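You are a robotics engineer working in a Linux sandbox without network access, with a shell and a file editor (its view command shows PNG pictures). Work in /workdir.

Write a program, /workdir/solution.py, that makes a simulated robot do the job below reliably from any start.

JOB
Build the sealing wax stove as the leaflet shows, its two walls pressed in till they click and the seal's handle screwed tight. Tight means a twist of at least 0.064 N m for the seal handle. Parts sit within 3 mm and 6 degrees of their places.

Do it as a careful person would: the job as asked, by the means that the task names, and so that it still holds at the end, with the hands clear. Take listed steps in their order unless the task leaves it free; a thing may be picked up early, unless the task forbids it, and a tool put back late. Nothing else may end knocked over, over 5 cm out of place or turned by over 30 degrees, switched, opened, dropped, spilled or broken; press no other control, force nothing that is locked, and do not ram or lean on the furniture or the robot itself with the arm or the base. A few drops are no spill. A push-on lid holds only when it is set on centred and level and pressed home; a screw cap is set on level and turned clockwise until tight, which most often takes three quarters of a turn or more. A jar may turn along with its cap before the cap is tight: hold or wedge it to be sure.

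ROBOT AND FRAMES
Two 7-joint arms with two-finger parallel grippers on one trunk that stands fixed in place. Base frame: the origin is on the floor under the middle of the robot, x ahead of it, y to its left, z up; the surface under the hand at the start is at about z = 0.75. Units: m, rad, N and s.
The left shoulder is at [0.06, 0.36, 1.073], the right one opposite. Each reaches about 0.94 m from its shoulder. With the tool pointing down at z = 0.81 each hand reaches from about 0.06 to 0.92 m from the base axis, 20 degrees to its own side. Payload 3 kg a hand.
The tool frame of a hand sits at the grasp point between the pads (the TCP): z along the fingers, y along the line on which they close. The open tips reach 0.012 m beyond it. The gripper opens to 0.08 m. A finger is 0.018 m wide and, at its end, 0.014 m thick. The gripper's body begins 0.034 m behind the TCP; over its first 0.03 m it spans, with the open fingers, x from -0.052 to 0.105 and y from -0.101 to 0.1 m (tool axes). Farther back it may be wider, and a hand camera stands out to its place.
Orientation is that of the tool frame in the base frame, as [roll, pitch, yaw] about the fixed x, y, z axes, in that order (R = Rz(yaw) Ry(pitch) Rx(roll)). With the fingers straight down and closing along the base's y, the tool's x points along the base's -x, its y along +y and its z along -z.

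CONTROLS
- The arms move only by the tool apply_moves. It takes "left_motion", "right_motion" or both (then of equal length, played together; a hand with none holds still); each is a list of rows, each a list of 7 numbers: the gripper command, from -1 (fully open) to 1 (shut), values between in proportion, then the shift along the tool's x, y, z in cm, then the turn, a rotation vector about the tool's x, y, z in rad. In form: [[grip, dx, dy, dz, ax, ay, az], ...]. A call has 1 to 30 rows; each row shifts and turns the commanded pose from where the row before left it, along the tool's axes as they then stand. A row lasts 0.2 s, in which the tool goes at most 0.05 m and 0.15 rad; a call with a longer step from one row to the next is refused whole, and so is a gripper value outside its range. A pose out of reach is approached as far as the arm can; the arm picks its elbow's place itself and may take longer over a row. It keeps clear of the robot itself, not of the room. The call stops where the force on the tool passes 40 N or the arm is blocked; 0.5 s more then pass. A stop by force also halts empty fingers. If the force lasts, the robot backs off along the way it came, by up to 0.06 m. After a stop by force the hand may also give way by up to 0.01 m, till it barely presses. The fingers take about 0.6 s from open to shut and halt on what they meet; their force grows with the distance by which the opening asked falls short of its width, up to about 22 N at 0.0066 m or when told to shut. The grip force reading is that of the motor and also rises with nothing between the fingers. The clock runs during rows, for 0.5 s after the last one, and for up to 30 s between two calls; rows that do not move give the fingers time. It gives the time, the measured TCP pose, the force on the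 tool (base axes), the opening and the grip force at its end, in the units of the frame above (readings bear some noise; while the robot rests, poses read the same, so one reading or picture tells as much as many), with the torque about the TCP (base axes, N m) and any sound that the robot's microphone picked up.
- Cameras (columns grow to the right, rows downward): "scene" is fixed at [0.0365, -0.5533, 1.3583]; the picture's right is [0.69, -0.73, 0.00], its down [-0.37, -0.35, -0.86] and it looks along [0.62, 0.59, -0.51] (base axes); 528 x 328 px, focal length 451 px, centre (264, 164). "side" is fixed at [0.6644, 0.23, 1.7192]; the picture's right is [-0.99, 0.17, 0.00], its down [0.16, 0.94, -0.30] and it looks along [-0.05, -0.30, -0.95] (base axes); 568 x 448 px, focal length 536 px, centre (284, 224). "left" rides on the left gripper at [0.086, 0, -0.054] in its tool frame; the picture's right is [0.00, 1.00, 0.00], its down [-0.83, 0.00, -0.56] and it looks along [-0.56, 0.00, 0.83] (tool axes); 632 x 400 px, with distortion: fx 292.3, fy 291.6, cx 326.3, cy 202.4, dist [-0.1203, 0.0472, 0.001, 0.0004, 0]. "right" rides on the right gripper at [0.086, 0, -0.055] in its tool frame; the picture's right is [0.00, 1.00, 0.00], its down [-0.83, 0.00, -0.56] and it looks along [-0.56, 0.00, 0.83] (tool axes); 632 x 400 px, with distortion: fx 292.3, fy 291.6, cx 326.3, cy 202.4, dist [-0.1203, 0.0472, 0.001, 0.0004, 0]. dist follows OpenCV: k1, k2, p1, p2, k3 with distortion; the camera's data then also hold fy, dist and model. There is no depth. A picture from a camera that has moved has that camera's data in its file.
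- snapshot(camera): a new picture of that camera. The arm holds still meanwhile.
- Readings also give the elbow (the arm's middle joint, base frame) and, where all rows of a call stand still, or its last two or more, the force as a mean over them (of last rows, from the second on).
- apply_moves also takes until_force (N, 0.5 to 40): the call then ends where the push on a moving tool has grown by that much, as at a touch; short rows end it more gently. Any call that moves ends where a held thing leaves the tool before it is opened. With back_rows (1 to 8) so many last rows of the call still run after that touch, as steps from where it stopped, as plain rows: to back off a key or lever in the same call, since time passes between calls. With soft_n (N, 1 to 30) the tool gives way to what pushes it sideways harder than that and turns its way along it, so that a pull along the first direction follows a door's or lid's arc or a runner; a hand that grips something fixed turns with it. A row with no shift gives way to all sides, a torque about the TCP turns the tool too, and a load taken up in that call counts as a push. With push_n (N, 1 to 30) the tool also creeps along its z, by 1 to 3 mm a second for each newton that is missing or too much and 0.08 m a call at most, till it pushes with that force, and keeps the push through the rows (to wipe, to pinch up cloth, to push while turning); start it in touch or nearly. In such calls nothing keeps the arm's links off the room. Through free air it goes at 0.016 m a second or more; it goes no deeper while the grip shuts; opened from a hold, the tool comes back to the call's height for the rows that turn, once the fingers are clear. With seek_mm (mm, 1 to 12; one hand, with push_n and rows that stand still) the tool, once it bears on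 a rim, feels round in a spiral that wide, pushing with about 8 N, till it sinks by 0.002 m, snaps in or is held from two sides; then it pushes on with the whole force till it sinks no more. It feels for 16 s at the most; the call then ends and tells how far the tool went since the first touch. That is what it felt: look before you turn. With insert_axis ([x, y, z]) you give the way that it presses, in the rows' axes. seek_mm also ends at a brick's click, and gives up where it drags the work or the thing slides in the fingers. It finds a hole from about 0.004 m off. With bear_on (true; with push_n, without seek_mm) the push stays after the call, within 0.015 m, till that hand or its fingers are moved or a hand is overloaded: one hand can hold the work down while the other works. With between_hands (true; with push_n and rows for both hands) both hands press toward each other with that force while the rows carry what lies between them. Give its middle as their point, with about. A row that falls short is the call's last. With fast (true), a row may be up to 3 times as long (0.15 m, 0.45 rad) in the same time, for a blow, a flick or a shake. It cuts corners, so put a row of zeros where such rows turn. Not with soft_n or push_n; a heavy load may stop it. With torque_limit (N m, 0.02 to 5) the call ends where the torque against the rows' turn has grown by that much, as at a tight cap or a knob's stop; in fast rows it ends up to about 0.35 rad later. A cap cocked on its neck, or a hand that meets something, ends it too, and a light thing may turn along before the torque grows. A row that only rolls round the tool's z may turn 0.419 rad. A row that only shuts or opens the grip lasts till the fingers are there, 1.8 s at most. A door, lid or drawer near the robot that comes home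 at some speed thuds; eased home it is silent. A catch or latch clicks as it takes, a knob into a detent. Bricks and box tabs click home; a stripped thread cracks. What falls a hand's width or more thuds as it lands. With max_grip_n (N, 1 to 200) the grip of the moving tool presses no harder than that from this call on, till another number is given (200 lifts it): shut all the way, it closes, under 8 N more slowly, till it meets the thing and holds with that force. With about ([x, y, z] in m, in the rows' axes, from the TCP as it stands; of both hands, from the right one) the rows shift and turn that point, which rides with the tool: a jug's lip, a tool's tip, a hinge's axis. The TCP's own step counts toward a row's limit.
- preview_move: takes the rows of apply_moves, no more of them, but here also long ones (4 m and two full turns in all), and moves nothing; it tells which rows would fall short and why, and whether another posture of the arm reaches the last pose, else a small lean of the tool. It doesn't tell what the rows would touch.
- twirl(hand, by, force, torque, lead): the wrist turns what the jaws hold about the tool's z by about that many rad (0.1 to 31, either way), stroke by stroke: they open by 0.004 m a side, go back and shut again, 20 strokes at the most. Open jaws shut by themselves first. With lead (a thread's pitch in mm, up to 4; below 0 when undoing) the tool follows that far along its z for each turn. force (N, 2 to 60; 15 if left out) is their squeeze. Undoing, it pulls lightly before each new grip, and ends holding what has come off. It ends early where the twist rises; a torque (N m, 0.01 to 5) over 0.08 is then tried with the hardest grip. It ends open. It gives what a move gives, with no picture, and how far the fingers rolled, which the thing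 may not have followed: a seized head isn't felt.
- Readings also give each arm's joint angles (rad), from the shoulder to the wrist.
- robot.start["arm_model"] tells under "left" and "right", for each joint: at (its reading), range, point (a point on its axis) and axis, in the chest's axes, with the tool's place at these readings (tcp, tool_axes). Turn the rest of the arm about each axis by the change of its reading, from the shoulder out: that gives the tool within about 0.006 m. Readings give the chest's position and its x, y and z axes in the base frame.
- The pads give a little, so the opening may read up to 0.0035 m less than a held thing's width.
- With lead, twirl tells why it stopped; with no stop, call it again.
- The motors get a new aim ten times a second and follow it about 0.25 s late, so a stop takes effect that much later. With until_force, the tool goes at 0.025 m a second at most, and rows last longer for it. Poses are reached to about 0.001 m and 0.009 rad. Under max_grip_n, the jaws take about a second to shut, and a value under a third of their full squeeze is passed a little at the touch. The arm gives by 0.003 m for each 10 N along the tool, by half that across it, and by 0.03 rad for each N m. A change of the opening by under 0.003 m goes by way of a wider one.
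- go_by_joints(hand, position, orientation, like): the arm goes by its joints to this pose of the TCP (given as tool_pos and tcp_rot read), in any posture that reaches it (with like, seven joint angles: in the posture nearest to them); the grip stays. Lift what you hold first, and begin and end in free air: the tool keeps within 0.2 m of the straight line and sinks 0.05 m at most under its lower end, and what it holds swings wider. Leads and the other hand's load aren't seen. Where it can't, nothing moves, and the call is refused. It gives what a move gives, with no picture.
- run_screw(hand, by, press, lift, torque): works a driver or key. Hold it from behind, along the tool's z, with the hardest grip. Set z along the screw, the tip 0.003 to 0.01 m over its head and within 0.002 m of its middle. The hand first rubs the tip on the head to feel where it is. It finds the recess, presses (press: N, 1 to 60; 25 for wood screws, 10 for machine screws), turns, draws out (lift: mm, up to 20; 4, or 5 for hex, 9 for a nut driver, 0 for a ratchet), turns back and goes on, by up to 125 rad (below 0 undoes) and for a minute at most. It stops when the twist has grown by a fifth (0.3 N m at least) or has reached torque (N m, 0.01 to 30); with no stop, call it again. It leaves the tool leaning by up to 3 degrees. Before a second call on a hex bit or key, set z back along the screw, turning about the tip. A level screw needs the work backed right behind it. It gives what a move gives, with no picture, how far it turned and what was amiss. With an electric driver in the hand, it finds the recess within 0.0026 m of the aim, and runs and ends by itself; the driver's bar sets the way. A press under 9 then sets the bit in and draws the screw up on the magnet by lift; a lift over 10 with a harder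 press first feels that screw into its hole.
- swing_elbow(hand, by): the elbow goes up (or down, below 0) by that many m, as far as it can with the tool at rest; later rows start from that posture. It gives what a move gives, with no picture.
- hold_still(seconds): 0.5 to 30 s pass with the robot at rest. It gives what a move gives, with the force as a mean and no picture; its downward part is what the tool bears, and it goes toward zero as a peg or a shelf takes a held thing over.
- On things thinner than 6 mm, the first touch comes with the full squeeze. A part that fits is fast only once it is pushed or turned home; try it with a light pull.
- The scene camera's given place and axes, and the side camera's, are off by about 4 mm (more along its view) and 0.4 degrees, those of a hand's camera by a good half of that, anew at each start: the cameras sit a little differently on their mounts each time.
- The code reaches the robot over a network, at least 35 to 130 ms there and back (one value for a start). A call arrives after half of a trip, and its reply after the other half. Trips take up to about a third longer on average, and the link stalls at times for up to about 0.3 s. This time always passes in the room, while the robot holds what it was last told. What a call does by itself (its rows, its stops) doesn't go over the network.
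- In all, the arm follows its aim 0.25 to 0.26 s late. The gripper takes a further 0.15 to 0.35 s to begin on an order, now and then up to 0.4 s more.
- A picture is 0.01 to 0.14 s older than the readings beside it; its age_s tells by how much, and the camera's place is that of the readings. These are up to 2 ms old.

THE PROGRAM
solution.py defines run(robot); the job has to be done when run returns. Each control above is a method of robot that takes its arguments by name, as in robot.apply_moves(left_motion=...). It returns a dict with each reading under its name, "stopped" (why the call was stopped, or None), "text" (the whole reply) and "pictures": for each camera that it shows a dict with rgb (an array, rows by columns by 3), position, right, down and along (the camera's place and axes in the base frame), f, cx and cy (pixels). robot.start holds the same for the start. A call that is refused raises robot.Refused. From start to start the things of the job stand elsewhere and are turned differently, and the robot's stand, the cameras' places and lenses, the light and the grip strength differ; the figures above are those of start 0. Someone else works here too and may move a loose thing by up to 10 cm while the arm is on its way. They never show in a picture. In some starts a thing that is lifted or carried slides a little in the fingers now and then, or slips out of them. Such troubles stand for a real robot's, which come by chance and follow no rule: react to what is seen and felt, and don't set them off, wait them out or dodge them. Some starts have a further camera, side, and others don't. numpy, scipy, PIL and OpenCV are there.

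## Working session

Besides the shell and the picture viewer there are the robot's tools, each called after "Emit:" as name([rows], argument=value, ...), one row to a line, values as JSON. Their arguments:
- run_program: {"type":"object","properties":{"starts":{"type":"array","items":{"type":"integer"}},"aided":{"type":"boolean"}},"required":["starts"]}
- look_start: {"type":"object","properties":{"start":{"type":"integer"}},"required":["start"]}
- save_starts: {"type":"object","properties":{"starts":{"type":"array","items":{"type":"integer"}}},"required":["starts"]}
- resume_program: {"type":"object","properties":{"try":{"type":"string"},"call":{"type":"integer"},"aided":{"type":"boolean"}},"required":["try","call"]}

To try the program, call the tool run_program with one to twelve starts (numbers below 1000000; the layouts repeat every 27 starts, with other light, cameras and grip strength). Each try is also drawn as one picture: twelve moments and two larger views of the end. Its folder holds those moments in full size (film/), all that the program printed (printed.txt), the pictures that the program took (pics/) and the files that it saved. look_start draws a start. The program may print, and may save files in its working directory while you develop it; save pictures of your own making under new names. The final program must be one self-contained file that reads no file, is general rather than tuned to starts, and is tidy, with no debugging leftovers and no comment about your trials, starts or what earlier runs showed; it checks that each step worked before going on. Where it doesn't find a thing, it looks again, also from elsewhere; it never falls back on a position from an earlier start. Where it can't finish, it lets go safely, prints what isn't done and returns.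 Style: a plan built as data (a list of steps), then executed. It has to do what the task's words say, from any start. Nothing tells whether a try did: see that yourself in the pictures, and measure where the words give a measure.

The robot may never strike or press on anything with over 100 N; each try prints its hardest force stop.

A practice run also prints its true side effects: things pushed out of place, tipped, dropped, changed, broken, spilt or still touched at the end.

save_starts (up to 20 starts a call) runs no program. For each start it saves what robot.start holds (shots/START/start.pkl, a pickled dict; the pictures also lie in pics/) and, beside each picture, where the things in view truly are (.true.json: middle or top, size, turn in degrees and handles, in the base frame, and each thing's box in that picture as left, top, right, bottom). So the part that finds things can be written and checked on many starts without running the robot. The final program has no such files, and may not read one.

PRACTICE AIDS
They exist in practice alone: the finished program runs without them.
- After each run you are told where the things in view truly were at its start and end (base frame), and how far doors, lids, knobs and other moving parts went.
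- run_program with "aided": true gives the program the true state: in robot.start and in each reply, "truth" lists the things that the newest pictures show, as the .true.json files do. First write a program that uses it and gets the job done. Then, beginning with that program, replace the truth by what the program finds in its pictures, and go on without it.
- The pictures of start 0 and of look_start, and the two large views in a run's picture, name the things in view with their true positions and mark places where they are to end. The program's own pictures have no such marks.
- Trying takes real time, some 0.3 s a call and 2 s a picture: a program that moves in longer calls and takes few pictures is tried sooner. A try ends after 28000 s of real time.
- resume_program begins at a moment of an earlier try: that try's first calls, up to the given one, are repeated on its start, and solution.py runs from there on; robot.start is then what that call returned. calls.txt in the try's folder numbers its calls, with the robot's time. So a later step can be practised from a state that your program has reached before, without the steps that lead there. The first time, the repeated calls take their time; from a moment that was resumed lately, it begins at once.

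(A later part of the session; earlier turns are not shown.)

```bash
cd /workdir && cat src/c_vision.py src/c_search.py
```

```text
from b_task import *  # dev


# ---------------------------------------------------------------------------- pictures

# Each colour is a stretch in (warmth, redness) with a width, and a range of brightness. All
# are logarithms, counted from the board's blue in the same picture.
COLOURS = {
    "blue": ((-0.15, -0.02), (0.2, 0.03), 0.06, (-2.0, 0.5)),
    "wood": ((0.98, -0.03), (1.35, -0.05), 0.045, (-1.5, 0.6)),
    "white": ((0.56, -0.02), (0.7, -0.03), 0.06, (0.35, 2.0)),
    "grey": ((0.45, 0.0), (0.72, 0.0), 0.06, (-0.4, 2.0)),
    "tin": ((0.45, 0.0), (0.72, 0.0), 0.06, (0.0, 2.0)),
    "slate": ((0.25, 0.05), (0.55, 0.07), 0.06, (-2.0, -0.2)),
    "walnut": ((0.75, 0.11), (1.12, 0.125), 0.045, (-2.0, -0.1)),
    "maroon": ((0.75, 0.33), (1.6, 0.42), 0.09, (-2.0, 0.3)),
    "crimson": ((0.5, 0.3), (1.6, 1.1), 0.2, (-2.0, 0.3)),
    "label": ((0.7, 0.08), (1.0, 0.4), 0.1, (-0.8, 2.0)),
    "copper": ((0.75, 0.1), (2.9, 0.0), 0.13, (-2.5, 2.0)),
    "brass": ((0.8, -0.14), (2.3, -1.0), 0.14, (-2.5, 2.0)),
}


def sample(image, pixels):
    """The image's values at these pixel positions."""
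    flat = np.ascontiguousarray(pixels, np.float32).reshape(-1, 2)
    grid = np.resize(flat, (len(flat) // 1024 + 1, 1024, 2))
    values = cv2.remap(image, grid, None, cv2.INTER_LINEAR, borderMode=cv2.BORDER_REPLICATE)
    return values.reshape(-1, *image.shape[2:])[:len(flat)].reshape(pixels.shape[:-1] + image.shape[2:])


class View:
    """A picture with its camera; a hand's picture also knows the fingers that it shows."""

    def __init__(self, picture, arm=None):
        self.arm, self.rgb = arm, picture["rgb"]
        self.given = pose(picture["position"])
        self.given[:3, :3] = Rotation.from_matrix(
            np.transpose([picture["right"], picture["down"], picture["along"]])).as_matrix()
        self.focal = float(picture["f"]), float(picture.get("fy", picture["f"]))
        self.centre = float(picture["cx"]), float(picture["cy"])
        self.lens = [float(term) for term in picture.get("dist", [0] * 5)]
        self.tool = arm.tool if arm else None
        self.fingers = fingers(arm.tool, arm.width) if arm else []
        image = cv2.GaussianBlur(self.rgb.astype(np.float32), (0, 0), 0.6)
        image *= 100 / np.median(image.mean(2))
        dx, dy = (cv2.Scharr(image, -1, *order) / 32 for order in ((1, 0), (0, 1)))
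        self.slopes = np.dstack([(dx * dx).sum(2), (dx * dy).sum(2), (dy * dy).sum(2)])

    def tones(self):
        """Warmth, redness and brightness of each pixel, counted from the board's blue."""
        red, green, blue = cv2.split(np.log(cv2.GaussianBlur(self.rgb.astype(np.float32), (0, 0), 0.7) + 6))
        tones = np.stack([red - blue, red + blue - 2 * green, green])
        lit = tones[:, green > 3.5]
        board = lit[:, lit[0] < min(-0.25, np.percentile(lit[0], 1.5) + 0.2)]
        return tones - np.float32(np.median(board, 1) if board.size > 3000 else (-0.53, -0.03, 4.7))[:, None, None]

    def likeness(self, colour):
        """How likely each pixel is on a thing of this colour."""
        (x0, y0), (x1, y1), width, (dark, bright) = COLOURS[colour]
        x, y, dx, dy = self.tones[0] - x0, self.tones[1] - y0, x1 - x0, y1 - y0
        at = np.clip((x * dx + y * dy) / (dx * dx + dy * dy), 0, 1)
        off = ((x - at * dx) ** 2 + (y - at * dy) ** 2) / width ** 2
        off += ((self.tones[2] - np.clip(self.tones[2], dark, bright)) / 0.15) ** 2
        return np.exp(-np.minimum(off, 60) / 2) / (width * (math.hypot(dx, dy) + 2.5 * width))

    def cover(self, bodies, grow, flatten=1):
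        """The pixels that the bodies cover, with a border of so many pixels added or taken off."""
        mask = np.zeros(self.rgb.shape[:2], np.uint8)
        for body in bodies:
            points = carry(inverse(self.camera) @ body.pose, body.shape.points * (1, 1, flatten))
            points = points[points[:, 2] > 0.68 * np.hypot(points[:, 0], points[:, 1])]
            if len(points):
                cv2.fillConvexPoly(mask, cv2.convexHull(self.image_of(points).astype(np.int32)), 1)
        change = cv2.dilate if grow > 0 else cv2.erode
        return change(mask, np.ones((2 * abs(grow) + 1,) * 2, np.uint8)) > 0

    def backdrop(self, scene):
        """How likely each pixel is on the known bodies, and which pixels can tell anything."""
        boards = [body for body in scene if body.shape is BOARD]
        known = 0.3 + self.likeness("wood") * ~self.cover(boards, -4, 0) + self.likeness("blue") * len(boards)
        for body in scene:
            if body.shape not in (TABLE, BOARD, LEAFLET) and (covered := self.cover([body], 3)).any():
                known += 4 * sum(self.likeness(coat) for coat in body.shape.coats if coat) * covered
        return known, ~self.cover(self.fingers + [body for body in scene if body.shape is LEAFLET], 4)

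    @property
    def camera(self):
        return self.given @ self.arm.mount if self.arm else self.given

    def image_of(self, points):
        """Pixel positions of points given in the camera's frame."""
        depth = np.maximum(points[..., 2], 1e-3)
        x, y = points[..., 0] / depth, points[..., 1] / depth
        k1, k2, p1, p2, k3 = self.lens
        r = np.minimum(x * x + y * y, 4)
        gain = 1 + r * (k1 + r * (k2 + r * k3))
        bent = [x * gain + 2 * p1 * x * y + p2 * (r + 2 * x * x),
                y * gain + 2 * p2 * x * y + p1 * (r + 2 * y * y)]
        return np.stack([f * at + c for f, at, c in zip(self.focal, bent, self.centre)], -1).clip(-1000, 2000)

    def project(self, points):
        return self.image_of(carry(inverse(self.camera), points))

    def holds(self, pixels):
        rows, columns = self.rgb.shape[:2]
        x, y = pixels[..., 0], pixels[..., 1]
        return (x > 6) & (x < columns - 7) & (y > 3) & (y < rows - 4)

    def hidden(self, points, bodies):
        """Which points lie behind one of the bodies or behind a finger."""
        eye = self.camera[:3, 3]
        rays, result = unit(eye - points), np.zeros(len(points), bool)
        for body in bodies + self.fingers:
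            along = ((body.middle - points) * rays).sum(1)
            passing = np.linalg.norm(points + along[:, None] * rays - body.middle, axis=1)
            radius = body.shape.radius
            near = (passing < radius) & (along > -radius) & ~result
            if near.any():
                steps = np.maximum(along[near] - radius, 0)[:, None] \
                    + np.arange(1.5 * MM, min(2 * radius, 0.12), 2 * MM)
                track = points[near, None] + steps[..., None] * rays[near, None]
                result[near] = (body.shape.distance(carry(inverse(body.pose), track)) < -0.25 * MM).any(1)
        return result

    def shows(self, point, scene):
        return bool(self.holds(self.project(point)) and not self.hidden(point[None], scene)[0])

    def outline(self, body, scene):
        """The body's edge samples that this picture should show."""
        edges = body.shape.edges
        sight = unit(carry(inverse(body.pose), self.camera[:3, 3]) - edges[:, 0])
        one, other = (edges[:, 2] * sight).sum(1), (edges[:, 3] * sight).sum(1)
        edges = edges[np.where(body.shape.sharp, np.maximum(one, other) > 0, one * other < 0)]
        points = carry(body.pose, edges[:, 0])
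        shown = self.holds(self.project(points))
        return edges[shown][~self.hidden(points[shown], [body] + scene)]

    def trace(self, points, directions):
        """Pixel positions and picture normals of edges given in the camera's frame."""
        pixels = self.image_of(points)
        x, y = (self.image_of(points + 0.5 * MM * directions) - pixels).T
        return pixels, np.c_[y, -x] / (np.hypot(x, y)[:, None] + 1e-9)

    def soft_slopes(self):
        return cv2.GaussianBlur(self.slopes, (0, 0), 1.2)

    def contrast(self, pixels, normals, soft=False):
        """How steeply the picture changes along the normals, and not across them."""
        xx, xy, yy = np.moveaxis(sample(self.soft_slopes if soft else self.slopes, pixels), -1, 0)
        x, y = normals[..., 0], normals[..., 1]
        along = np.maximum(x * x * xx + 2 * x * y * xy + y * y * yy, 0)
        return np.maximum(np.sqrt(along) - 1.5 * np.sqrt(np.maximum(xx + yy - along, 0)), 0)

    def nearest_edges(self, pixels, normals, reach):
        """How far along each normal the picture has an edge, and how clear that edge is."""
        steps = np.arange(-reach - 2, reach + 2.1, 0.5)
        profile = self.contrast(pixels[:, None] + steps[:, None] * normals[:, None], normals[:, None])
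        clear = profile / (profile + 15)
        peaks = (profile >= np.roll(profile, 1, 1)) & (profile >= np.roll(profile, -1, 1))
        peaks[:, [0, -1]] = False
        merit = peaks * clear * np.exp(-0.5 * (steps / reach) ** 2)
        best = merit.argmax(1)
        top = profile[np.arange(len(best)), best]
        crest = np.maximum(profile - 0.6 * top[:, None], 0) * (abs(steps - steps[best, None]) < 1.6)
        found = merit.max(1) > 0
        return crest @ steps / (crest.sum(1) + 1e-9), found * top ** 2 / (top ** 2 + 25)


def align(shape, views, scene, model, spread, reaches):
    """Finds the numbers for which model(numbers, view), the shape's pose in the camera's frame,
    lays its edges on those of the pictures. Their spread says how far they may be from zero."""
    spread = np.array(spread, float)
    numbers, free = np.zeros(len(spread)), np.flatnonzero(spread)
    for reach in reaches if views else ():
        slopes, misses, weights = [], [], []
        for view in views:
            placed = model(numbers, view)
            edges = view.outline(Body(shape, view.camera @ placed), scene)
            pixels, normals = view.trace(carry(placed, edges[:, 0]), edges[:, 1] @ placed[:3, :3].T)
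            miss, weight = view.nearest_edges(pixels, normals, reach)
            moved = [view.image_of(carry(model(numbers + 1e-5 * step, view), edges[:, 0]))
                     for step in np.eye(len(spread))[free]]
            slopes.append(((np.array(moved) - pixels) * normals).sum(2).T / 1e-5)
            misses.append(miss)
            weights.append(weight)
        slopes, misses, weights = np.vstack(slopes), np.hstack(misses), np.hstack(weights)
        step, prior = np.zeros(len(free)), 1 / spread[free] ** 2
        for scale in (reach, reach / 2, reach / 3, reach / 3):
            trust = weights / (1 + ((misses - slopes @ step) / scale) ** 2) / reach ** 2
            step = np.linalg.solve(slopes.T @ (slopes * trust[:, None]) + np.diag(prior),
                                   slopes.T @ (trust * misses) - prior * numbers[free])
        numbers[free] += step
    return numbers


def refine(body, views, scene, spread, reaches=(5, 3, 2, 1.5, 1.5), axes=np.eye(3)):
    """The body, moved so that it fits the pictures; spread is for shifts and turns about the axes."""
    centred, back = body.centred, pose(-body.shape.middle)

    def moved(numbers):
        return nudged(centred, axes @ numbers[:3], axes @ numbers[3:]) @ back

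    def model(numbers, view):
        return inverse(view.camera) @ moved(numbers)

    return Body(body.shape, moved(align(body.shape, views, scene, model, spread, reaches)))


def support(body, views, scene):
    """The share of the body's edges that the pictures show where they should be."""
    shares = [[]]
    for view in views:
        edges, placed = view.outline(body, scene), inverse(view.camera) @ body.pose
        pixels, normals = view.trace(carry(placed, edges[:, 0]), edges[:, 1] @ placed[:3, :3].T)
        miss, weight = view.nearest_edges(pixels, normals, 1.5)
        shares.append(weight / (1 + (miss / 0.9) ** 4))
    shares = np.hstack(shares)
    return shares.sum() / (len(shares) + 5)
from c_vision import *  # dev


# ---------------------------------------------------------------------------- searching

CHANCE = np.random.default_rng(0)
MARKS = ("white", "slate", "walnut", "maroon", "crimson", "copper", "brass")
SURE, LIKELY = 0.5, 0.33
FREE_SPREAD = np.array([4 * MM, 4 * MM, 2 * MM, 0.15, 0.15, 0.25])
LEVEL_SPREAD = FREE_SPREAD * (1, 1, 1, 0, 0, 1)


def grid(frame, x_range, y_range, step=4 * MM):
    """Points that fill a rectangle in the plane of a frame."""
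    x, y = np.meshgrid(np.arange(*x_range, step), np.arange(*y_range, step))
    return carry(frame, np.dstack([x, y, 0 * x]))


def spread_out(turns, vectors, middles=None):
    """Each vector under each rotation, shifted by that rotation's middle if there is one."""
    result = (np.float32(turns).reshape(-1, 3) @ np.float32(vectors).T).reshape(len(turns), 3, len(vectors))
    return (result if middles is None else result + np.float32(middles)[..., None]).transpose(0, 2, 1)


def ground(points, scene):
    """The height of table, board, rests, slab or hob under each point."""
    heights = np.full(points.shape[:-1], TABLE_TOP, np.float32)
    for body in scene:
        if body.shape in (BOARD, RESTS, SLAB, HOB) and body.tilt < 3 * DEG:
            half = body.shape.solids[0].corners[-1, 0] - body.shape.middle
            back, top = np.float32(inverse(body.centred)), body.middle[2] + half[2]
            x, y = (abs(dot(points, row) + row[3]) for row in back[:2])
            heights[(x < half[0]) & (y < half[1]) & (heights < top) & (points[..., 2] > top - 2 * half[2] - 0.02)] = top
    return heights


class Finder:
    """Looks for one shape in some pictures, by its colours, its edges and the ways it can rest.

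    Many trial poses are rated at once, each given by the shape's middle and a rotation matrix.
    """

    def __init__(self, shape, views, scene, samples=200):
        self.shape, self.views, self.scene = shape, views, scene
        self.backdrop = functools.cache(lambda view: view.backdrop(scene))
        self.maps = {}
        hull = shape if shape is HOB else shape.filled
        chosen = CHANCE.permutation(np.flatnonzero([shape.coats[k] is not None for k in shape.coat_at(hull.skin)]))[:samples]
        self.skin, self.normals = hull.skin[chosen] - shape.middle, hull.normals[chosen]
        self.coat_of = shape.coat_at(hull.skin[chosen])
        self.rim = CHANCE.permutation(hull.points)[:350] - shape.middle
        chosen = CHANCE.permutation(len(shape.edges))[:400]
        self.edges, self.sharp = shape.edges[chosen], shape.sharp[chosen]

    def evidence(self, view):
        """For each coat a map, from -1 where the known bodies explain a pixel better than that
        coat does, to 1 where it is the other way round."""
        if view not in self.maps:
            known, telling = self.backdrop(view)
            own = [view.likeness(coat) + 0.3 if coat else known for coat in self.shape.coats]
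            least = np.float32([0 if coat == "tin" else -1 for coat in self.shape.coats])
            self.maps[view] = np.dstack([(coat - known) / (coat + known) * telling for coat in own]).clip(least)
        return self.maps[view]

    def spots(self, places, count=3):
        """The places of a grid at which a patch of the shape's own colour lies, best first."""
        colour = next(filter(None, self.shape.coats))
        heat, seen = np.zeros((2, *places.shape[:2]))
        for view in self.views:
            known, telling = self.backdrop(view)
            own, others = view.likeness(colour), sum(view.likeness(other) for other in MARKS if other != colour)
            share = own / (own + others + known) * telling
            size = round(0.022 * view.focal[0] / (view.camera[2, 3] - BOARD_TOP))
            patch = cv2.blur(cv2.blur(share, (size, size)), (size // 2,) * 2) - cv2.blur(share, (4 * size,) * 2)
            pixels = view.project(places)
            shown = view.holds(pixels) * sample(np.float32(telling), pixels)
            heat += sample(patch, pixels) * shown
            seen += shown
        heat /= seen + 0.5
        peaks = (heat == cv2.dilate(heat, np.ones((9, 9)))) & (heat > max(0.02, 0.3 * heat.max()))
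        self.heat = np.sort(heat[peaks])[::-1]  # dev
        return places[peaks][np.argsort(-heat[peaks])[:count]]

    def colour_fit(self, views, middles, turns):
        """For each pose the evidence within the shape's outline, and the size of that outline."""
        evidence, size = np.zeros((2, len(middles)))
        for view in views:
            back = inverse(view.camera)
            turned = back[:3, :3] @ turns
            points = spread_out(turned, self.skin, carry(back, middles))
            pixels = view.image_of(points)
            facing = np.maximum(-dot(spread_out(turned, self.normals), unit(points)), 0) * view.holds(pixels)
            maps = np.atleast_3d(sample(self.evidence(view), pixels))
            evidence += (maps[:, np.arange(len(self.skin)), self.coat_of] * facing).mean(1)
            size += facing.mean(1)
        return evidence, size

    def edge_fit(self, views, middles, turns):
        """For each pose how clear the pictures' edges are along those that face the cameras."""
        clear, count = np.zeros((2, len(middles)))
        for view in views:
            back = inverse(view.camera)
            turned = back[:3, :3] @ turns
            points = spread_out(turned, self.edges[:, 0] - self.shape.middle, carry(back, middles))
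            sight = -unit(points)
            one, other = (dot(spread_out(turned, self.edges[:, k]), sight) for k in (2, 3))
            shown = np.where(self.sharp, np.maximum(one, other) > 0, abs(one + other) < 0.35)
            pixels, normals = view.trace(points[shown], spread_out(turned, self.edges[:, 1])[shown])
            contrast = view.contrast(pixels, normals, soft=True) * view.holds(pixels)
            clear += np.bincount(shown.nonzero()[0], contrast / (contrast + 5), len(middles))
            count += shown.sum(1)
        return clear / (count + 5)

    def gaps(self, middles, turns):
        """For each pose the heights of the shape's points over the ground."""
        points = spread_out(turns, self.rim, middles)
        return points[..., 2] - ground(points, self.scene)

    def unrest(self, middles, turns):
        """For each pose, from 0 to 1, how far it is from resting on the ground."""
        gaps = self.gaps(middles, turns)
        lowest = np.argsort(gaps, axis=1)[:, :70]
        gaps, spokes = np.take_along_axis(gaps, lowest, 1), self.rim[lowest] @ turns.transpose(0, 2, 1)
        props = ROUND[::6] @ spokes[..., :2].transpose(0, 2, 1) > -1.5 * MM
        rocking = np.where(props, gaps[:, None], gaps[:, None, -1:]).min(2).max(1)
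        return 1 - np.exp(-np.maximum(np.maximum(-gaps[:, 2], 0) + np.maximum(rocking, 0) - MM, 0) / (4 * MM))

    def climb(self, rate, middles, turns, spread, axes=np.eye(3), keep=14, brood=24):
        """Improves the best of the poses by small random shifts and turns about the axes.
        Gives the few best bodies that differ from each other."""
        best = np.argsort(-rate(middles, turns))[:keep]
        middles, turns = middles[best], turns[best]
        for scale in np.geomspace(0.8, 0.12, 10):
            change = CHANCE.normal(size=(len(middles), brood, 6)) * spread * scale
            change[:, 0] = 0
            shift, turn = (change.reshape(-1, 2, 3) @ axes.T).transpose(1, 0, 2)
            middles = np.repeat(middles, brood, 0) + shift
            turns = Rotation.from_rotvec(turn).as_matrix() @ np.repeat(turns, brood, 0)
            scores = rate(middles, turns).reshape(-1, brood)
            best = (scores.argmax(1) + brood * np.arange(len(scores)))[np.argsort(-scores.max(1))]
            middles, turns = middles[best], turns[best]
        bodies = []
        for middle, turn in zip(middles, turns):
            body = Body(self.shape, pose(middle - turn @ self.shape.middle))
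            body.pose[:3, :3] = turn
            if len(bodies) < 3 and all(body.gap_to(other) > 2.5 * MM for other in bodies):
                bodies.append(body)
        return bodies

    def sweep(self, body, scatter, spread, axes=np.eye(3), colours=1.0, edges=2.0):
        """The few best bodies among those scattered round this one, whether they rest or not."""
        shift, turn = ((CHANCE.normal(size=(600, 6)) * scatter).reshape(-1, 2, 3) @ axes.T).transpose(1, 0, 2)
        middles, turns = body.middle + shift, Rotation.from_rotvec(turn).as_matrix() @ body.pose[:3, :3]
        size = self.colour_fit(self.views, middles[:50], turns[:50])[1].mean() + 0.02

        def rate(middles, turns):
            score = colours * self.colour_fit(self.views, middles, turns)[0] / size if colours else 0
            return score + (edges * self.edge_fit(self.views, middles, turns) if edges else 0)

        return self.climb(rate, middles, turns, spread, axes)

    def nearest_views(self, point):
        """The three nearest of the pictures that show the point."""
        views = [view for view in self.views if view.shows(point, self.scene)]
        return sorted(views, key=lambda view: length(view.camera[:3, 3] - point))[:3]

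    def merit(self, body):
        """How well colours and edges bear the body out, from 0 to 1."""
        views = self.nearest_views(body.middle)
        if not views:
            return 0.0
        evidence, size = self.colour_fit(views, body.middle[None], body.pose[None, :3, :3])
        rims = [view.cover([body], 9) & ~view.cover([body], 3) for view in views]
        spill = np.hstack([[0], *(self.evidence(view)[rim].max(1).clip(0) for view, rim in zip(views, rims))]).mean()
        self.spill = spill  # dev
        return math.sqrt(max(0, evidence[0] / (size[0] + 0.02) - 2 * max(0, spill - 0.12)) * support(body, views, self.scene))

    def polish(self, body):
        """The body fitted to the edges. One that is almost upright is set level, and on the
        ground if the pictures allow that."""
        views = self.nearest_views(body.middle)
        body = refine(body, views, self.scene, FREE_SPREAD, (3, 2, 1.5))
        if not views or body.tilt > 6 * DEG:
            return body
        body = refine(body.levelled(), views, self.scene, LEVEL_SPREAD, (2, 1.5))
        gap, sight = self.gaps(body.middle[None], body.pose[None, :3, :3]).min(), views[0].camera[:3, 3] - body.middle
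        resting = refine(Body(self.shape, shifted(body.pose, -gap * sight / sight[2])), views, self.scene,
                         LEVEL_SPREAD * (1, 1, 0.05, 1, 1, 1), (4, 3, 2, 1.5))
        loss = support(body, views, self.scene) - support(resting, views, self.scene)
        return resting if MM < abs(gap) < 8 * MM and loss < 0.03 else body

    def trials(self, place, tilt, count):
        """Poses near the place that touch the ground, at about this tilt."""
        lean = CHANCE.normal(size=(count, 3)) * (1, 1, 0) * CHANCE.choice([0, 0.35], (count, 1))
        angles = np.c_[CHANCE.uniform(0, 360, count), np.full(count, tilt), 30 * CHANCE.integers(0, 12, count)]
        turns = (Rotation.from_rotvec(lean) * Rotation.from_euler("ZXZ", angles, degrees=True)).as_matrix()
        middles = place + CHANCE.normal(size=(count, 3)) * self.shape.radius * (0.3, 0.3, 0)
        middles[:, 2] -= self.gaps(middles, turns).min(1)
        return middles, turns

    def spin(self, pan, views):
        """The pan, spun about its axis till its grip lies where the pictures show it."""
        grip, poses = Finder(PAN_GRIP, views, self.scene), pan.pose @ np.array(spins(120))
        trials = poses[:, :3] @ [*PAN_GRIP.middle, 1], poses[:, :3, :3]
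        evidence, size = grip.colour_fit(views, *trials)
        return Body(PAN, poses[np.argmax(evidence / (size + 0.02) + grip.edge_fit(views, *trials))])

    def confirm(self, body):
        """The body fitted to the pictures, and its merit."""
        views = self.nearest_views(body.middle)
        body = self.polish(self.spin(body, views) if self.shape is PAN and views else body)
        return body, self.merit(body) - 0.01 * body.tilt

    def search(self, places, tilts):
        for place in self.spots(places):
            yield self.fit(place, tilts)

    def fit(self, place, tilts):
        """The best fitting body near the place, resting at about one of the tilts, and its merit."""
        views, found = self.nearest_views(place), []
        for tilt in tilts if views else ():
            middles, turns = self.trials(place, tilt, 1500)
            evidence, sizes = self.colour_fit(views, middles, turns)
            size = sizes.mean() + 0.02
            best = np.argsort(0.3 * self.unrest(middles, turns) - evidence / size)[:300]

            def rate(middles, turns):
                return self.colour_fit(views, middles, turns)[0] / size \
                    + 2 * self.edge_fit(views, middles, turns) - 0.3 * self.unrest(middles, turns)

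            for body, merit in map(self.confirm, self.climb(rate, middles[best], turns[best], FREE_SPREAD)):
                found.append((body, merit * (1 - 0.25 * self.unrest(body.middle[None], body.pose[None, :3, :3])[0])))
            if max(merit for _, merit in found) > SURE + 0.06:
                break
        return max(found, key=lambda each: each[1], default=(None, 0.0))
```

```bash
cd /workdir && cat src/d_arm.py src/e_bench.py src/f_lookout.py
```

```text
from b_task import *  # dev


# ---------------------------------------------------------------------------- arms

CRUISE = TABLE_TOP + 0.098


class Listener:
    """Passes calls on to the robot and keeps the sounds that their replies tell of."""

    def __init__(self, robot):
        self.robot, self.start, self.sounds = robot, robot.start, []

    def __getattr__(self, control):
        def call(**arguments):
            try:
                reply = getattr(self.robot, control)(**arguments)
            except self.robot.Refused as refusal:
                raise Trouble(f"{control} was refused: {refusal}") from refusal
            for line in reply["text"].splitlines():
                if line.startswith("heard"):
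                    self.sounds += re.findall(r"[a-z]+", line)[1:]
            return reply
        return call


class Arm:
    """One arm: its readings, its kinematics and its plain moves."""

    LEAST_BEND = 0.75
    LOWEST_WRIST = TABLE_TOP + 0.13

    def __init__(self, robot, side):
        self.robot, self.side = robot, side
        self.outward = 1 if side == "left" else -1
        model = robot.start["arm_model"][side]
        chest = pose(robot.start["chest position"])
        chest[:3, :3] = np.transpose(robot.start["chest axes"])
        self.zero = np.array(model["at"])
        self.points = carry(chest, np.array(model["point"]))
        self.axes = unit(np.array(model["axis"]) @ chest[:3, :3].T)
        self.low, self.high = np.transpose(model["range"]) + [[0.12], [-0.12]]
        self.low[3] = self.LEAST_BEND
        self.opening = 0.08
        self.mount = np.eye(4)
        self.held = None
        self.barred = []
        self.note(robot.start)
        self.first_tool = self.tool

    def note(self, reply):
        self.reply = reply
        self.tool = pose(reply[self.side + "_tool_pos"])
        self.tool[:3, :3] = Rotation.from_euler("xyz", reply[self.side + "_tcp_rot"]).as_matrix()
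        self.joints = np.array(reply[self.side + "_joint angles"])
        self.force = np.array(reply[self.side + "_force"])
        self.width = reply[self.side + "_gripper_width"]
        return reply

    def load(self, tool):
        """The held part, if there is one, as it would be with the tool at this pose."""
        return [Body(self.held.shape, tool @ self.held.pose)] if self.held else []

    def hand_points(self, tool):
        return points_of(hand(tool, max(self.opening, self.width)) + self.load(tool))

    def raised(self, tool):
        """The pose, lifted till hand and load are above all loose things."""
        return shifted(tool, Z * max(0, CRUISE - self.hand_points(tool)[:, 2].min()))

    def forward(self, joints):
        """The tool's pose at these joint angles, and a point and the direction of each joint's axis."""
        chain, points, axes = np.eye(4), np.empty((7, 3)), np.empty((7, 3))
        for k, angle in enumerate(joints - self.zero):
            points[k], axes[k] = carry(chain, self.points[k]), chain[:3, :3] @ self.axes[k]
            link = pose(turn=self.axes[k] * angle)
            link[:3, 3] = self.points[k] - link[:3, :3] @ self.points[k]
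            chain = chain @ link
        return chain @ self.first_tool, points, axes

    def posture(self, goal):
        """Elbow-up joint angles that reach the pose with some room to spare, or None."""
        reach = goal[:3, 3] - 0.2 * goal[:3, 2] - self.points[0]
        if length(reach) > 0.84 or any(is_near(goal, tool, 0.05, 30 * DEG) for tool in self.barred):
            return None
        heading = -self.outward * math.atan2(reach[1], reach[0])
        joints = np.array([heading, 0.4, 0.0, 1.8, 0.0, 1.0, 0.0])
        roll = -self.outward * turn_of(inverse(self.forward(joints)[0]) @ goal)[2]
        joints[6] = (roll - self.low[6] + 0.4) % (2 * math.pi) + self.low[6] - 0.4
        for _ in range(40):
            joints = np.clip(joints, self.low, self.high)
            tool, points, axes = self.forward(joints)
            miss = np.r_[goal[:3, 3] - tool[:3, 3], turn_of(goal @ inverse(tool))]
            if length(miss) < 1e-3:
                return joints if points[5, 2] > self.LOWEST_WRIST else None
            jacobian = np.hstack([np.cross(axes, tool[:3, 3] - points), axes]).T
            spread = jacobian.T @ np.linalg.inv(jacobian @ jacobian.T + 1e-4 * np.eye(6))
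            wish = -0.5 * joints * [0, 0, 1, 0, 0.3, 0, 0]
            step = spread @ (miss - jacobian @ wish) + wish
            joints = joints + step * min(1.0, 0.5 / length(step))
        return None

    def bearing(self, tool):
        """The tool's position, its lean, and its yaw as counted within the wrist's range."""
        lean = unit(np.cross(-Z, tool[:3, 2])) * angle_between(-Z, tool[:3, 2])
        yaw = turn_of(pose(turn=-lean) @ tool @ DOWN)[2]
        reach = tool[:3, 3] - self.points[0]
        middle = math.atan2(reach[1], reach[0]) - self.outward * math.pi / 4
        return np.r_[tool[:3, 3], lean, middle + (yaw - middle + math.pi) % (2 * math.pi) - math.pi]

    def path(self, stations, pace=0.045):
        """One pose for each row on the way from here through the stations, with a halt at each."""
        poses = []
        for a, b in itertools.pairwise(map(self.bearing, [self.tool, *stations])):
            change = b - a
            count = math.ceil(max(length(change[:3]) / pace, (length(change[3:6]) + abs(change[6])) / 0.14))
            for at in np.linspace(a, b, count + 1)[1:]:
                poses.append(pose(at[:3], at[3:6]) @ pose(turn=Z * at[6]) @ DOWN)
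            poses += poses[-1:] * (length(change) > 5 * MM)
        return poses

    def rows(self, poses, still=0):
        steps = [inverse(a) @ b for a, b in itertools.pairwise([self.tool, *poses])] + [np.eye(4)] * still
        return [[1 - self.opening / 0.04, *map(float, step[:3, 3] * 100), *map(float, turn_of(step))]
                for step in steps]

    def play(self, rows, **options):
        """Runs the rows and tells why they were stopped, if they were."""
        for first in range(0, len(rows), 30):
            reply = self.note(self.robot.apply_moves(**{self.side + "_motion": rows[first:first + 30]}, **options))
            if reply["stopped"]:
                return reply["stopped"]
        return None

    def glide(self, goal, pace=0.02, **options):
        """Goes straight to a pose near by and tells why it was stopped, if it was."""
        return self.play(self.rows(self.path([goal], pace), still=1), **options)

    def settle(self, goal):
        """Corrects the pose till it is close to the goal."""
        for _ in range(4):
            if length((self.tool - goal)[:2, 3]) > 0.45 * MM or apart(self.tool, goal)[1] > 0.5 * DEG:
                self.glide(nudged(goal, 0.3 * (self.tool - goal)[:3, 3], (0, 0, 0)))

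    def can_follow(self, poses):
        rows = self.rows(poses)[:30]
        return not rows or "short" not in self.robot.preview_move(**{self.side + "_motion": rows})["text"]

    def set_opening(self, opening, **options):
        self.opening = min(opening, 0.08)
        self.play(self.rows([], still=1), **options)
from c_search import *  # dev
from d_arm import *  # dev


# ---------------------------------------------------------------------------- moving about

EYE = np.array([0.086, 0, -0.054])


class Bench:
    """What is known to stand on the table, and the ways in which the hands move over it."""

    def __init__(self, robot):
        self.robot = robot
        self.arms = [Arm(robot, "left"), Arm(robot, "right")]
        self.bodies = {"table": Body(TABLE, pose(Z * TABLE_TOP))}
        self.heading = 0.0

    def scene(self, *without):
        return [body for name, body in self.bodies.items() if name not in without]

    def nearest_arm(self, point):
        return min(self.arms, key=lambda arm: length(arm.points[0] - point))

    def gap(self, arm, tool):
        return clearance(arm.hand_points(tool), self.scene())

    def is_free(self, arm, poses, margin):
        points = arm.hand_points(np.eye(4))[::2]
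        return all(clearance(carry(tool, points), self.scene()) > margin for tool in poses)

    def route(self, arm, goal):
        """A way to the goal, up, across and down, that is clear of all that is known, or None."""
        forward = pose(turn=Z * self.heading)[:3, 0]
        first, last = arm.raised(arm.tool), arm.raised(goal)
        margin = min(6 * MM, self.gap(arm, first) - MM)
        for rise, back in ((0, 0), (0.03, 0), (0.06, 0), (0.06, 0.06), (0.1, 0.12)):
            detour = [shifted(end, Z * rise - forward * back) for end in (first, last)]
            if self.is_free(arm, arm.path([first, *detour, last], 0.02)[len(arm.path([first], 0.02)):], margin):
                return arm.path([first, *detour, last, goal])
        return None

    def travel(self, arm, goal):
        """Takes the hand to a pose in free air. One that it can't get to is barred from later plans."""
        for other in self.arms:
            if other is not arm:
                self.park(other)
        for attempt in range(3):
            if attempt == 1:
                arm.note(self.robot.swing_elbow(hand=arm.side, by=0.3))
            if attempt == 2:
                self.unwind(arm)
            poses = self.route(arm, goal)
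            if poses is not None and (attempt == 2 or arm.can_follow(poses)):
                stopped = arm.play(arm.rows(poses, still=1))
                if stopped:
                    raise Trouble(f"the {arm.side} hand was {stopped}")
                if is_near(arm.tool, goal, 8 * MM, 3 * DEG):
                    return
        arm.barred.append(goal)
        raise Trouble(f"the {arm.side} hand does not get to its place")

    def rest_pose(self, arm):
        return pose((0.34, arm.outward * 0.58, TABLE_TOP + 0.27)) @ DOWN

    def unwind(self, arm):
        """Brings the arm back to its plain posture, away from the work."""
        rest = self.rest_pose(arm)
        clear = shifted(arm.tool, (min(0, 0.45 - arm.tool[0, 3]), 0, max(0, rest[2, 3] - arm.tool[2, 3])))
        arm.play(arm.rows(arm.path([arm.raised(arm.tool), clear])))
        arm.note(self.robot.go_by_joints(
            hand=arm.side, position=rest[:3, 3].tolist(), like=arm.posture(rest).tolist(),
            orientation=Rotation.from_matrix(rest[:3, :3]).as_euler("xyz").tolist()))

    def park(self, arm):
        rest = self.rest_pose(arm)
        if apart(arm.tool, rest)[0] > 0.05:
            poses = self.route(arm, rest)
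            if poses:
                arm.play(arm.rows(poses, still=1))
            if apart(arm.tool, rest)[0] > 0.05:
                self.unwind(arm)

    def vantage(self, arm, target, height=0.14, aside=0.0, turn=0.0):
        """A free pose in reach from which the hand's camera sees the target, or None."""
        offsets = (0.62, 0), (0.85, 0), (1.05, 8), (1.3, 18), (1.7, 28)
        for share, (back, pitch) in itertools.product((1, 0.5, 0), offsets):
            tool = pose(target, Z * (self.heading + share * turn)) \
                @ pose((-back * height, aside, height), -Y * pitch * DEG) @ DOWN @ pose(-EYE)
            tool = arm.raised(tool)
            if self.gap(arm, tool) > 12 * MM and arm.posture(tool) is not None:
                return tool
        return None

    def snap(self, arm):
        return View(self.robot.snapshot(camera=arm.side)["pictures"][arm.side], arm)

    def look(self, arm, target, stands):
        """Pictures of the target from those of the stands (height, aside, turn) that can be reached."""
        views = []
        if not arm.held:
            arm.opening = 0.08
        for stand in stands:
            tool = self.vantage(arm, target, *stand)
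            if tool is not None:
                self.travel(arm, tool)
                views.append(self.snap(arm))
        return views
from e_bench import *  # dev


# ---------------------------------------------------------------------------- finding things

SEARCH_ORDER = ("hob", "first wall", "second wall", "seal handle", "seal head", "pan", "pot", "tea light")
SURVEYS = (
    {"left": ((-0.2, -0.02), (-0.06, -0.02)), "right": ((0.36, -0.02), (0.2, -0.02), (0.05, -0.02))},
    {"left": ((-0.27, 0.05), (-0.1, -0.09)), "right": ((0.44, 0.05), (0.28, -0.09), (0.12, 0.05))},
    {"left": ((-0.27, -0.09), (-0.1, 0.05)), "right": ((0.44, -0.09), (0.28, 0.05), (0.12, -0.09))},
)
NEAR_AREA, WIDE_AREA = ((-0.29, 0.45), (-0.17, 0.135)), ((-0.38, 0.55), (-0.2, 0.24))
RACKS = {HOB: [(-205, -55, 8)], WALL: [(-174, 56, 0), (-234, 56, 0)]}
CLOSE_STANDS = ((0.14, 0.07, 0), (0.14, -0.07, 0))
OTHER_STANDS = ((0.17, 0, 50 * DEG), (0.17, 0, -50 * DEG))
WIDE_STANDS = ((0.27, 0.06, 0), (0.27, -0.06, 0))
FLAT = np.array([1, 1, 0, 0, 0, 0])
YAW = np.array([0, 0, 0, 0, 0, 1])


def sits(name, body, seat):
    """Tells whether the body is at the seat, in one of the ways round that it fits there."""
    shift, turn = body.middle - carry(seat, body.shape.middle), turn_of(inverse(seat) @ body.pose)[2]
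    period = 2 * math.pi / KINDS[name].symmetry
    return length(shift[:2]) < 2.5 * MM and abs(shift[2]) < 2 * MM and body.tilt < 6 * DEG \
        and (period < 20 * DEG or abs(math.remainder(turn, period)) < 4 * DEG)


class Lookout:
    """Finds the things of the job and keeps the bench's knowledge of them up to date."""

    def __init__(self, bench):
        self.bench, self.bodies = bench, bench.bodies
        self.seated = []
        self.surveys = itertools.cycle(SURVEYS)

    def survey(self):
        """Pictures of the whole work place, each time from other places."""
        targets, views = next(self.surveys), []
        for arm in self.bench.arms:
            for x, y in targets[arm.side]:
                views += self.bench.look(arm, carry(self.bodies["board"].pose, np.array([x, y, 0])), [(0.25, 0, 0)])
        return views

    def find_board(self, views):
        middle = Body(BOARD, pose((0.6, 0, BOARD_TOP), -Z * math.pi / 2))
        finder = Finder(BOARD, views, self.bench.scene(), 800)
        board = finder.sweep(middle, 0.1 * FLAT + 0.5 * YAW, 0.03 * FLAT + 0.1 * YAW, edges=0)[0]
        board = refine(board, views, self.bench.scene(), 0.02 * FLAT + 0.03 * YAW, (10, 6, 4, 3))
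        evidence, size = finder.colour_fit(views, board.middle[None], board.pose[None, :3, :3])
        if evidence[0] < 0.3 * size[0]:
            return False
        self.set_board(board.pose if board.pose[0, 1] > 0 else board.pose @ spins(2)[1])
        return True

    def set_board(self, place):
        self.bodies.update(board=Body(BOARD, place), rests=Body(RESTS, place), rails=Body(RAILS, place))
        self.bench.heading = math.atan2(place[1, 1], place[0, 1])

    def find_leaflet(self, views):
        """The leaflet leans back behind the board."""
        board = self.bodies["board"].pose
        behind = Body(LEAFLET_FOOT, board @ pose((0, 0.14, TABLE_TOP - BOARD_TOP), -X * 25 * DEG))
        scene, spread = self.bench.scene("leaflet"), (0.02, 0.006, 0, 0, 0, 0.02)
        face = Finder(LEAFLET_FOOT, views, scene, 600).sweep(behind, (0.08, 0.012, 0, 0, 0, 0.04), spread, board[:3, :3])[0]
        self.bodies["leaflet"] = Body(LEAFLET, refine(face, views, scene, spread, (4, 3, 2), board[:3, :3]).pose)

    def move_slab(self, slab):
        """Takes note of the slab's place; the parts in it go along."""
        for name in self.seated:
            self.bodies[name] = Body(KINDS[name].shape, slab.pose @ inverse(self.bodies["slab"].pose) @ self.bodies[name].pose)
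        self.bodies["slab"] = slab

    def find_slab(self, views):
        scene = self.bench.scene("slab", *self.seated)
        middle = Body(SLAB, shifted(self.bodies["board"].pose, Z * (SLAB_TOP - BOARD_TOP)))
        finder = Finder(SLAB, views, scene, 600)
        slab = finder.sweep(middle, (0.1, 0.05, 0, 0, 0, 3), 0.02 * FLAT + 0.2 * YAW, middle.pose[:3, :3], edges=0)[0]
        views = finder.nearest_views(slab.middle)
        if not views:
            return False
        slabs = [refine(Body(SLAB, slab.pose @ way), views, scene, 0.01 * FLAT + 0.05 * YAW, (8, 5, 3, 2, 1.5))
                 for way in spins(2)]
        shares = [support(slab, views, scene) for slab in slabs]
        log("slab support", np.round(shares, 2))  # dev
        if max(shares) > 0.3:
            self.move_slab(slabs[np.argmax(shares)])
        return max(shares) > 0.3

    def calibrate(self, arm):
        """Finds how the hand's camera sits on its mount, by seeing the slab from several sides."""
        slab, turn = self.bodies["slab"].pose, arm.outward * 55 * DEG
        views = self.bench.look(arm, slab[:3, 3], [(0.17, 0, -turn), (0.13, 0, 0), (0.19, 0, turn)])

        def model(numbers, view):
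            return inverse(view.given @ pose(numbers[3:6], numbers[6:])) @ slab @ pose((*numbers[:2], 0), Z * numbers[2])

        if len(views) > 1:
            numbers = align(SLAB, views, self.bench.scene("slab"), model,
                            [0.01, 0.01, 0.05, 0.003, 0.003, 0.004, 0.006, 0.006, 0.006], (10, 8, 6, 4, 3, 2, 1.5, 1.5))
            arm.mount = pose(numbers[3:6], numbers[6:])
            self.move_slab(Body(SLAB, slab @ pose((*numbers[:2], 0), Z * numbers[2])))
            log("mount", arm.side, (numbers * 1000).round(1), [round(support(self.bodies["slab"], [v], self.bench.scene("slab")), 2) for v in views])  # dev
        return views, all(support(self.bodies["slab"], [view], self.bench.scene("slab")) > 0.3 for view in views)

    def guesses(self, name):
        """Where the part was last seen, and the racks on the board that are made for it."""
        shape, board = KINDS[name].shape, self.bodies["board"].pose
        racks = [Body(shape, board @ pose(np.array(place) * MM)) for place in RACKS.get(shape, ())]
        free = [rack for rack in racks if all(length(rack.middle - body.middle) > 0.02
                                              for body in self.bench.scene(name) if body.shape is shape)]
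        return [self.bodies[name], *free] if name in self.bodies else free

    def candidates(self, name, views, area, tilts, enough):
        """What in these pictures may be the part, each with its merit, best first."""
        finder, found = Finder(KINDS[name].shape, views, self.bench.scene(name)), []
        grids = [grid(shifted(self.bodies["board"].pose, Z * 12 * MM), *area)]
        if "hob" in self.seated:
            grids.append(grid(shifted(self.bodies["hob"].pose, Z * 14 * MM), (-0.05, 0.05), (-0.03, 0.03)))
        searches = (finder.search(places, tilts) for places in grids)
        for body, merit in itertools.chain(map(finder.confirm, self.guesses(name)), *searches):
            log("  candidate", name, round(merit, 2), body and describe(body))  # dev
            if merit > LIKELY / 2:
                found.append((body, merit))
            if merit > enough:
                break
        return sorted(found, key=lambda each: -each[1])

    def best_candidate(self, name, views):
        return next(iter(self.candidates(name, views, WIDE_AREA, KINDS[name].tilts, SURE)), (None, 0.0))

    def locate(self, name, arm=None):
        """Sees the part from close by, after a search if it is not where it was. Gives the pictures."""
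        leads, searches = self.guesses(name)[:1], 0
        for _ in range(10):
            if not leads:
                if searches == len(SURVEYS):
                    break
                searches += 1
                leads = [body for body, _ in self.candidates(name, self.survey(), WIDE_AREA, KINDS[name].tilts, SURE)]
                continue
            lead = self.bodies[name] = leads.pop(0)
            looker = arm if arm and self.bench.vantage(arm, lead.middle) is not None else self.bench.nearest_arm(lead.middle)
            views = self.bench.look(looker, lead.middle, CLOSE_STANDS)
            body, merit = self.best_candidate(name, views)
            if merit < SURE:
                views += self.bench.look(looker, (body if merit > LIKELY else lead).middle, OTHER_STANDS)
                body, merit = self.best_candidate(name, views)
            del self.bodies[name]
            if merit > LIKELY and length(body.middle - lead.middle) < 0.035:
                self.bodies[name] = body
                check(name, body)  # dev
                return views
            if merit > LIKELY:
                leads.insert(0, body)
        raise Missing(f"the {name} is not to be seen")

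    def still_there(self, name, view):
        """Tells whether the picture shows the part where it was last seen."""
        body, scene = self.bodies[name], self.bench.scene(name)
        seen = refine(body, [view], scene, 2 * MM * FLAT, (4, 3, 2))
        log("  still there", name, round(support(seen, [view], scene), 2), ((seen.middle - body.middle) * 1000).round(1))  # dev
        return support(seen, [view], scene) > 0.3 and length(seen.middle - body.middle) < 2.5 * MM

    def track_slab(self, views):
        """Fits the slab anew to the pictures, with the walls once these stand in it.
        Tells whether it is still about where it was."""
        shape, walls = (WALLED_SLAB, WALLS) if set(WALLS) <= set(self.seated) else (SLAB, ())
        scene = self.bench.scene("slab", *walls) + [body for view in views for body in view.arm.load(view.tool)]
        slab = refine(Body(shape, self.bodies["slab"].pose), views, scene, 2 * MM * FLAT + 0.02 * YAW, (6, 4, 3, 2, 1.5))
        share = support(slab, views, scene)
        log("  slab", round(share, 2), describe(slab))  # dev
        if share > 0.3:
            self.move_slab(Body(SLAB, slab.pose))
        return share > 0.3

    def follow_slab(self, arm):
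        """Finds the slab after it has been moved."""
        for attempt in range(1 + len(SURVEYS)):
            views = self.survey() if attempt else self.bench.look(arm, self.bodies["slab"].middle, WIDE_STANDS)
            if self.find_slab(views):
                if self.track_slab(self.bench.look(arm, self.bodies["slab"].middle, CLOSE_STANDS)):
                    return
        raise Trouble("the slab is not to be seen")

    def in_seat(self, step, views):
        """The part as the pictures show it in or on its seat, and whether it sits there as it should."""
        seat, scene = self.bodies[step.part], self.bench.scene(step.part)
        finder, depth = Finder(seat.shape, views, scene), step.depth * MM
        perched = Body(seat.shape, shifted(seat.pose, Z * 0.6 * depth))
        guesses = [seat, *finder.sweep(perched, (2.5 * MM, 2.5 * MM, depth / 2, 0.06, 0.06, 0.03), 0.4 * FREE_SPREAD, colours=0.3)]
        if seat.shape is PAN:
            guesses.append(finder.spin(seat, views))
        seen = max((refine(guess, views, scene, FREE_SPREAD * 0.5, (4, 3, 2, 1.5)) for guess in guesses),
                   key=lambda body: support(body, views, scene))
        log("VERIFY", step.part, "share %.2f" % support(seen, views, scene), ((seen.middle - seat.middle) * 1000).round(1), (turn_of(inverse(seat.pose) @ seen.pose) / DEG).round(1))  # dev
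        check(step.part, seat)  # dev
        return seen, support(seen, views, scene) > 0.35 and sits(step.part, seen, seat.pose)

    def track_on_stud(self, name, seat, view):
        """Fits the part to a picture at all heights over its seat; tells whether it shows there."""
        scene, spread = self.bench.scene(name), FREE_SPREAD * (0.2, 0.2, 0.5, 0.2, 0.2, 0)
        bodies = [refine(Body(KINDS[name].shape, shifted(seat, Z * height * MM)), [view], scene, spread, (3, 2, 1.5))
                  for height in range(0, 10, 2)]
        shares = [support(body, [view], scene) for body in bodies]
        self.bodies[name] = bodies[np.argmax(shares)]
        log("  on stud", np.round(shares, 2), describe(self.bodies[name]), "gap %.1f" % ((self.bodies[name].pose - seat)[2, 3] * 1000))  # dev
        return max(shares) > 0.3

    def track_load(self, view):
        """Fits the held part anew to a picture of its hand's camera; tells whether it shows there."""
        expected, axes = view.arm.load(view.tool)[0], view.tool[:3, :3]
        spread = np.array([1.5 * MM, MM, 1.5 * MM, 0.03, 0.06, 0.06])
        slid = Finder(expected.shape, [view], self.bench.scene("slab")).sweep(
            expected, (4 * MM, 0, 5 * MM, 0, 0.2, 0.05), spread * (2, 0.5, 2, 0.5, 2, 1), axes, colours=0.3)
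        bodies = [refine(body, [view], [], spread, (4, 3, 2, 1.5), axes) for body in (expected, *slid[:2])]
        shares = [support(body, [view], []) - 0.15 * (body is not bodies[0]) for body in bodies]
        best = bodies[np.argmax(shares)]
        log("  load", np.round(shares, 2), "moved", (axes.T @ (best.middle - expected.middle) * 1000).round(1), (axes.T @ turn_of(best.pose @ inverse(expected.pose)) / DEG).round(1))  # dev
        check(devtools.G.part, best)  # dev
        if max(shares) > 0.25:
            view.arm.held = Body(best.shape, inverse(view.tool) @ best.pose)
        return max(shares) > 0.25

    def take_stock(self):
        """Finds board, slab, leaflet and parts, and calibrates the hands' cameras."""
        arms = {arm.side: arm for arm in self.bench.arms}
        views = [View(picture, arms.get(camera)) for camera, picture in self.bench.robot.start["pictures"].items()]
        if not self.find_board(views):
            for arm in self.bench.arms:
                self.bench.travel(arm, pose((0.45, arm.outward * 0.22, TABLE_TOP + 0.35)) @ DOWN)
                views.append(self.bench.snap(arm))
            if not self.find_board(views):
                raise Trouble("the project board is not to be seen")
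        for _ in SURVEYS:
            views = self.survey()
            self.find_leaflet(views)
            if self.find_slab(views):
                more, calibrated = zip(*map(self.calibrate, self.bench.arms[::-1]))
                if all(calibrated):
                    break
        else:
            raise Trouble("the slab is not to be seen")
        views += sum(more, [])
        self.set_board(refine(self.bodies["board"], views, self.bench.scene("board"), 5 * MM * FLAT + 0.02 * YAW, (6, 4, 3)).pose)
        log("board", describe(self.bodies["board"]))  # dev
        self.find_leaflet(views)
        log("leaflet", describe(self.bodies["leaflet"]))  # dev
        doubtful = []
        for name in SEARCH_ORDER:
            for body, merit in self.candidates(name, views, NEAR_AREA, KINDS[name].tilts[:1], SURE - 0.06)[:1]:
                self.bodies[name] = body
                check(name, body)  # dev
                if merit > SURE - 0.06:
                    break
            else:
                doubtful.append(name)
        for name in doubtful:
            with contextlib.suppress(Trouble):
                self.locate(name)
```

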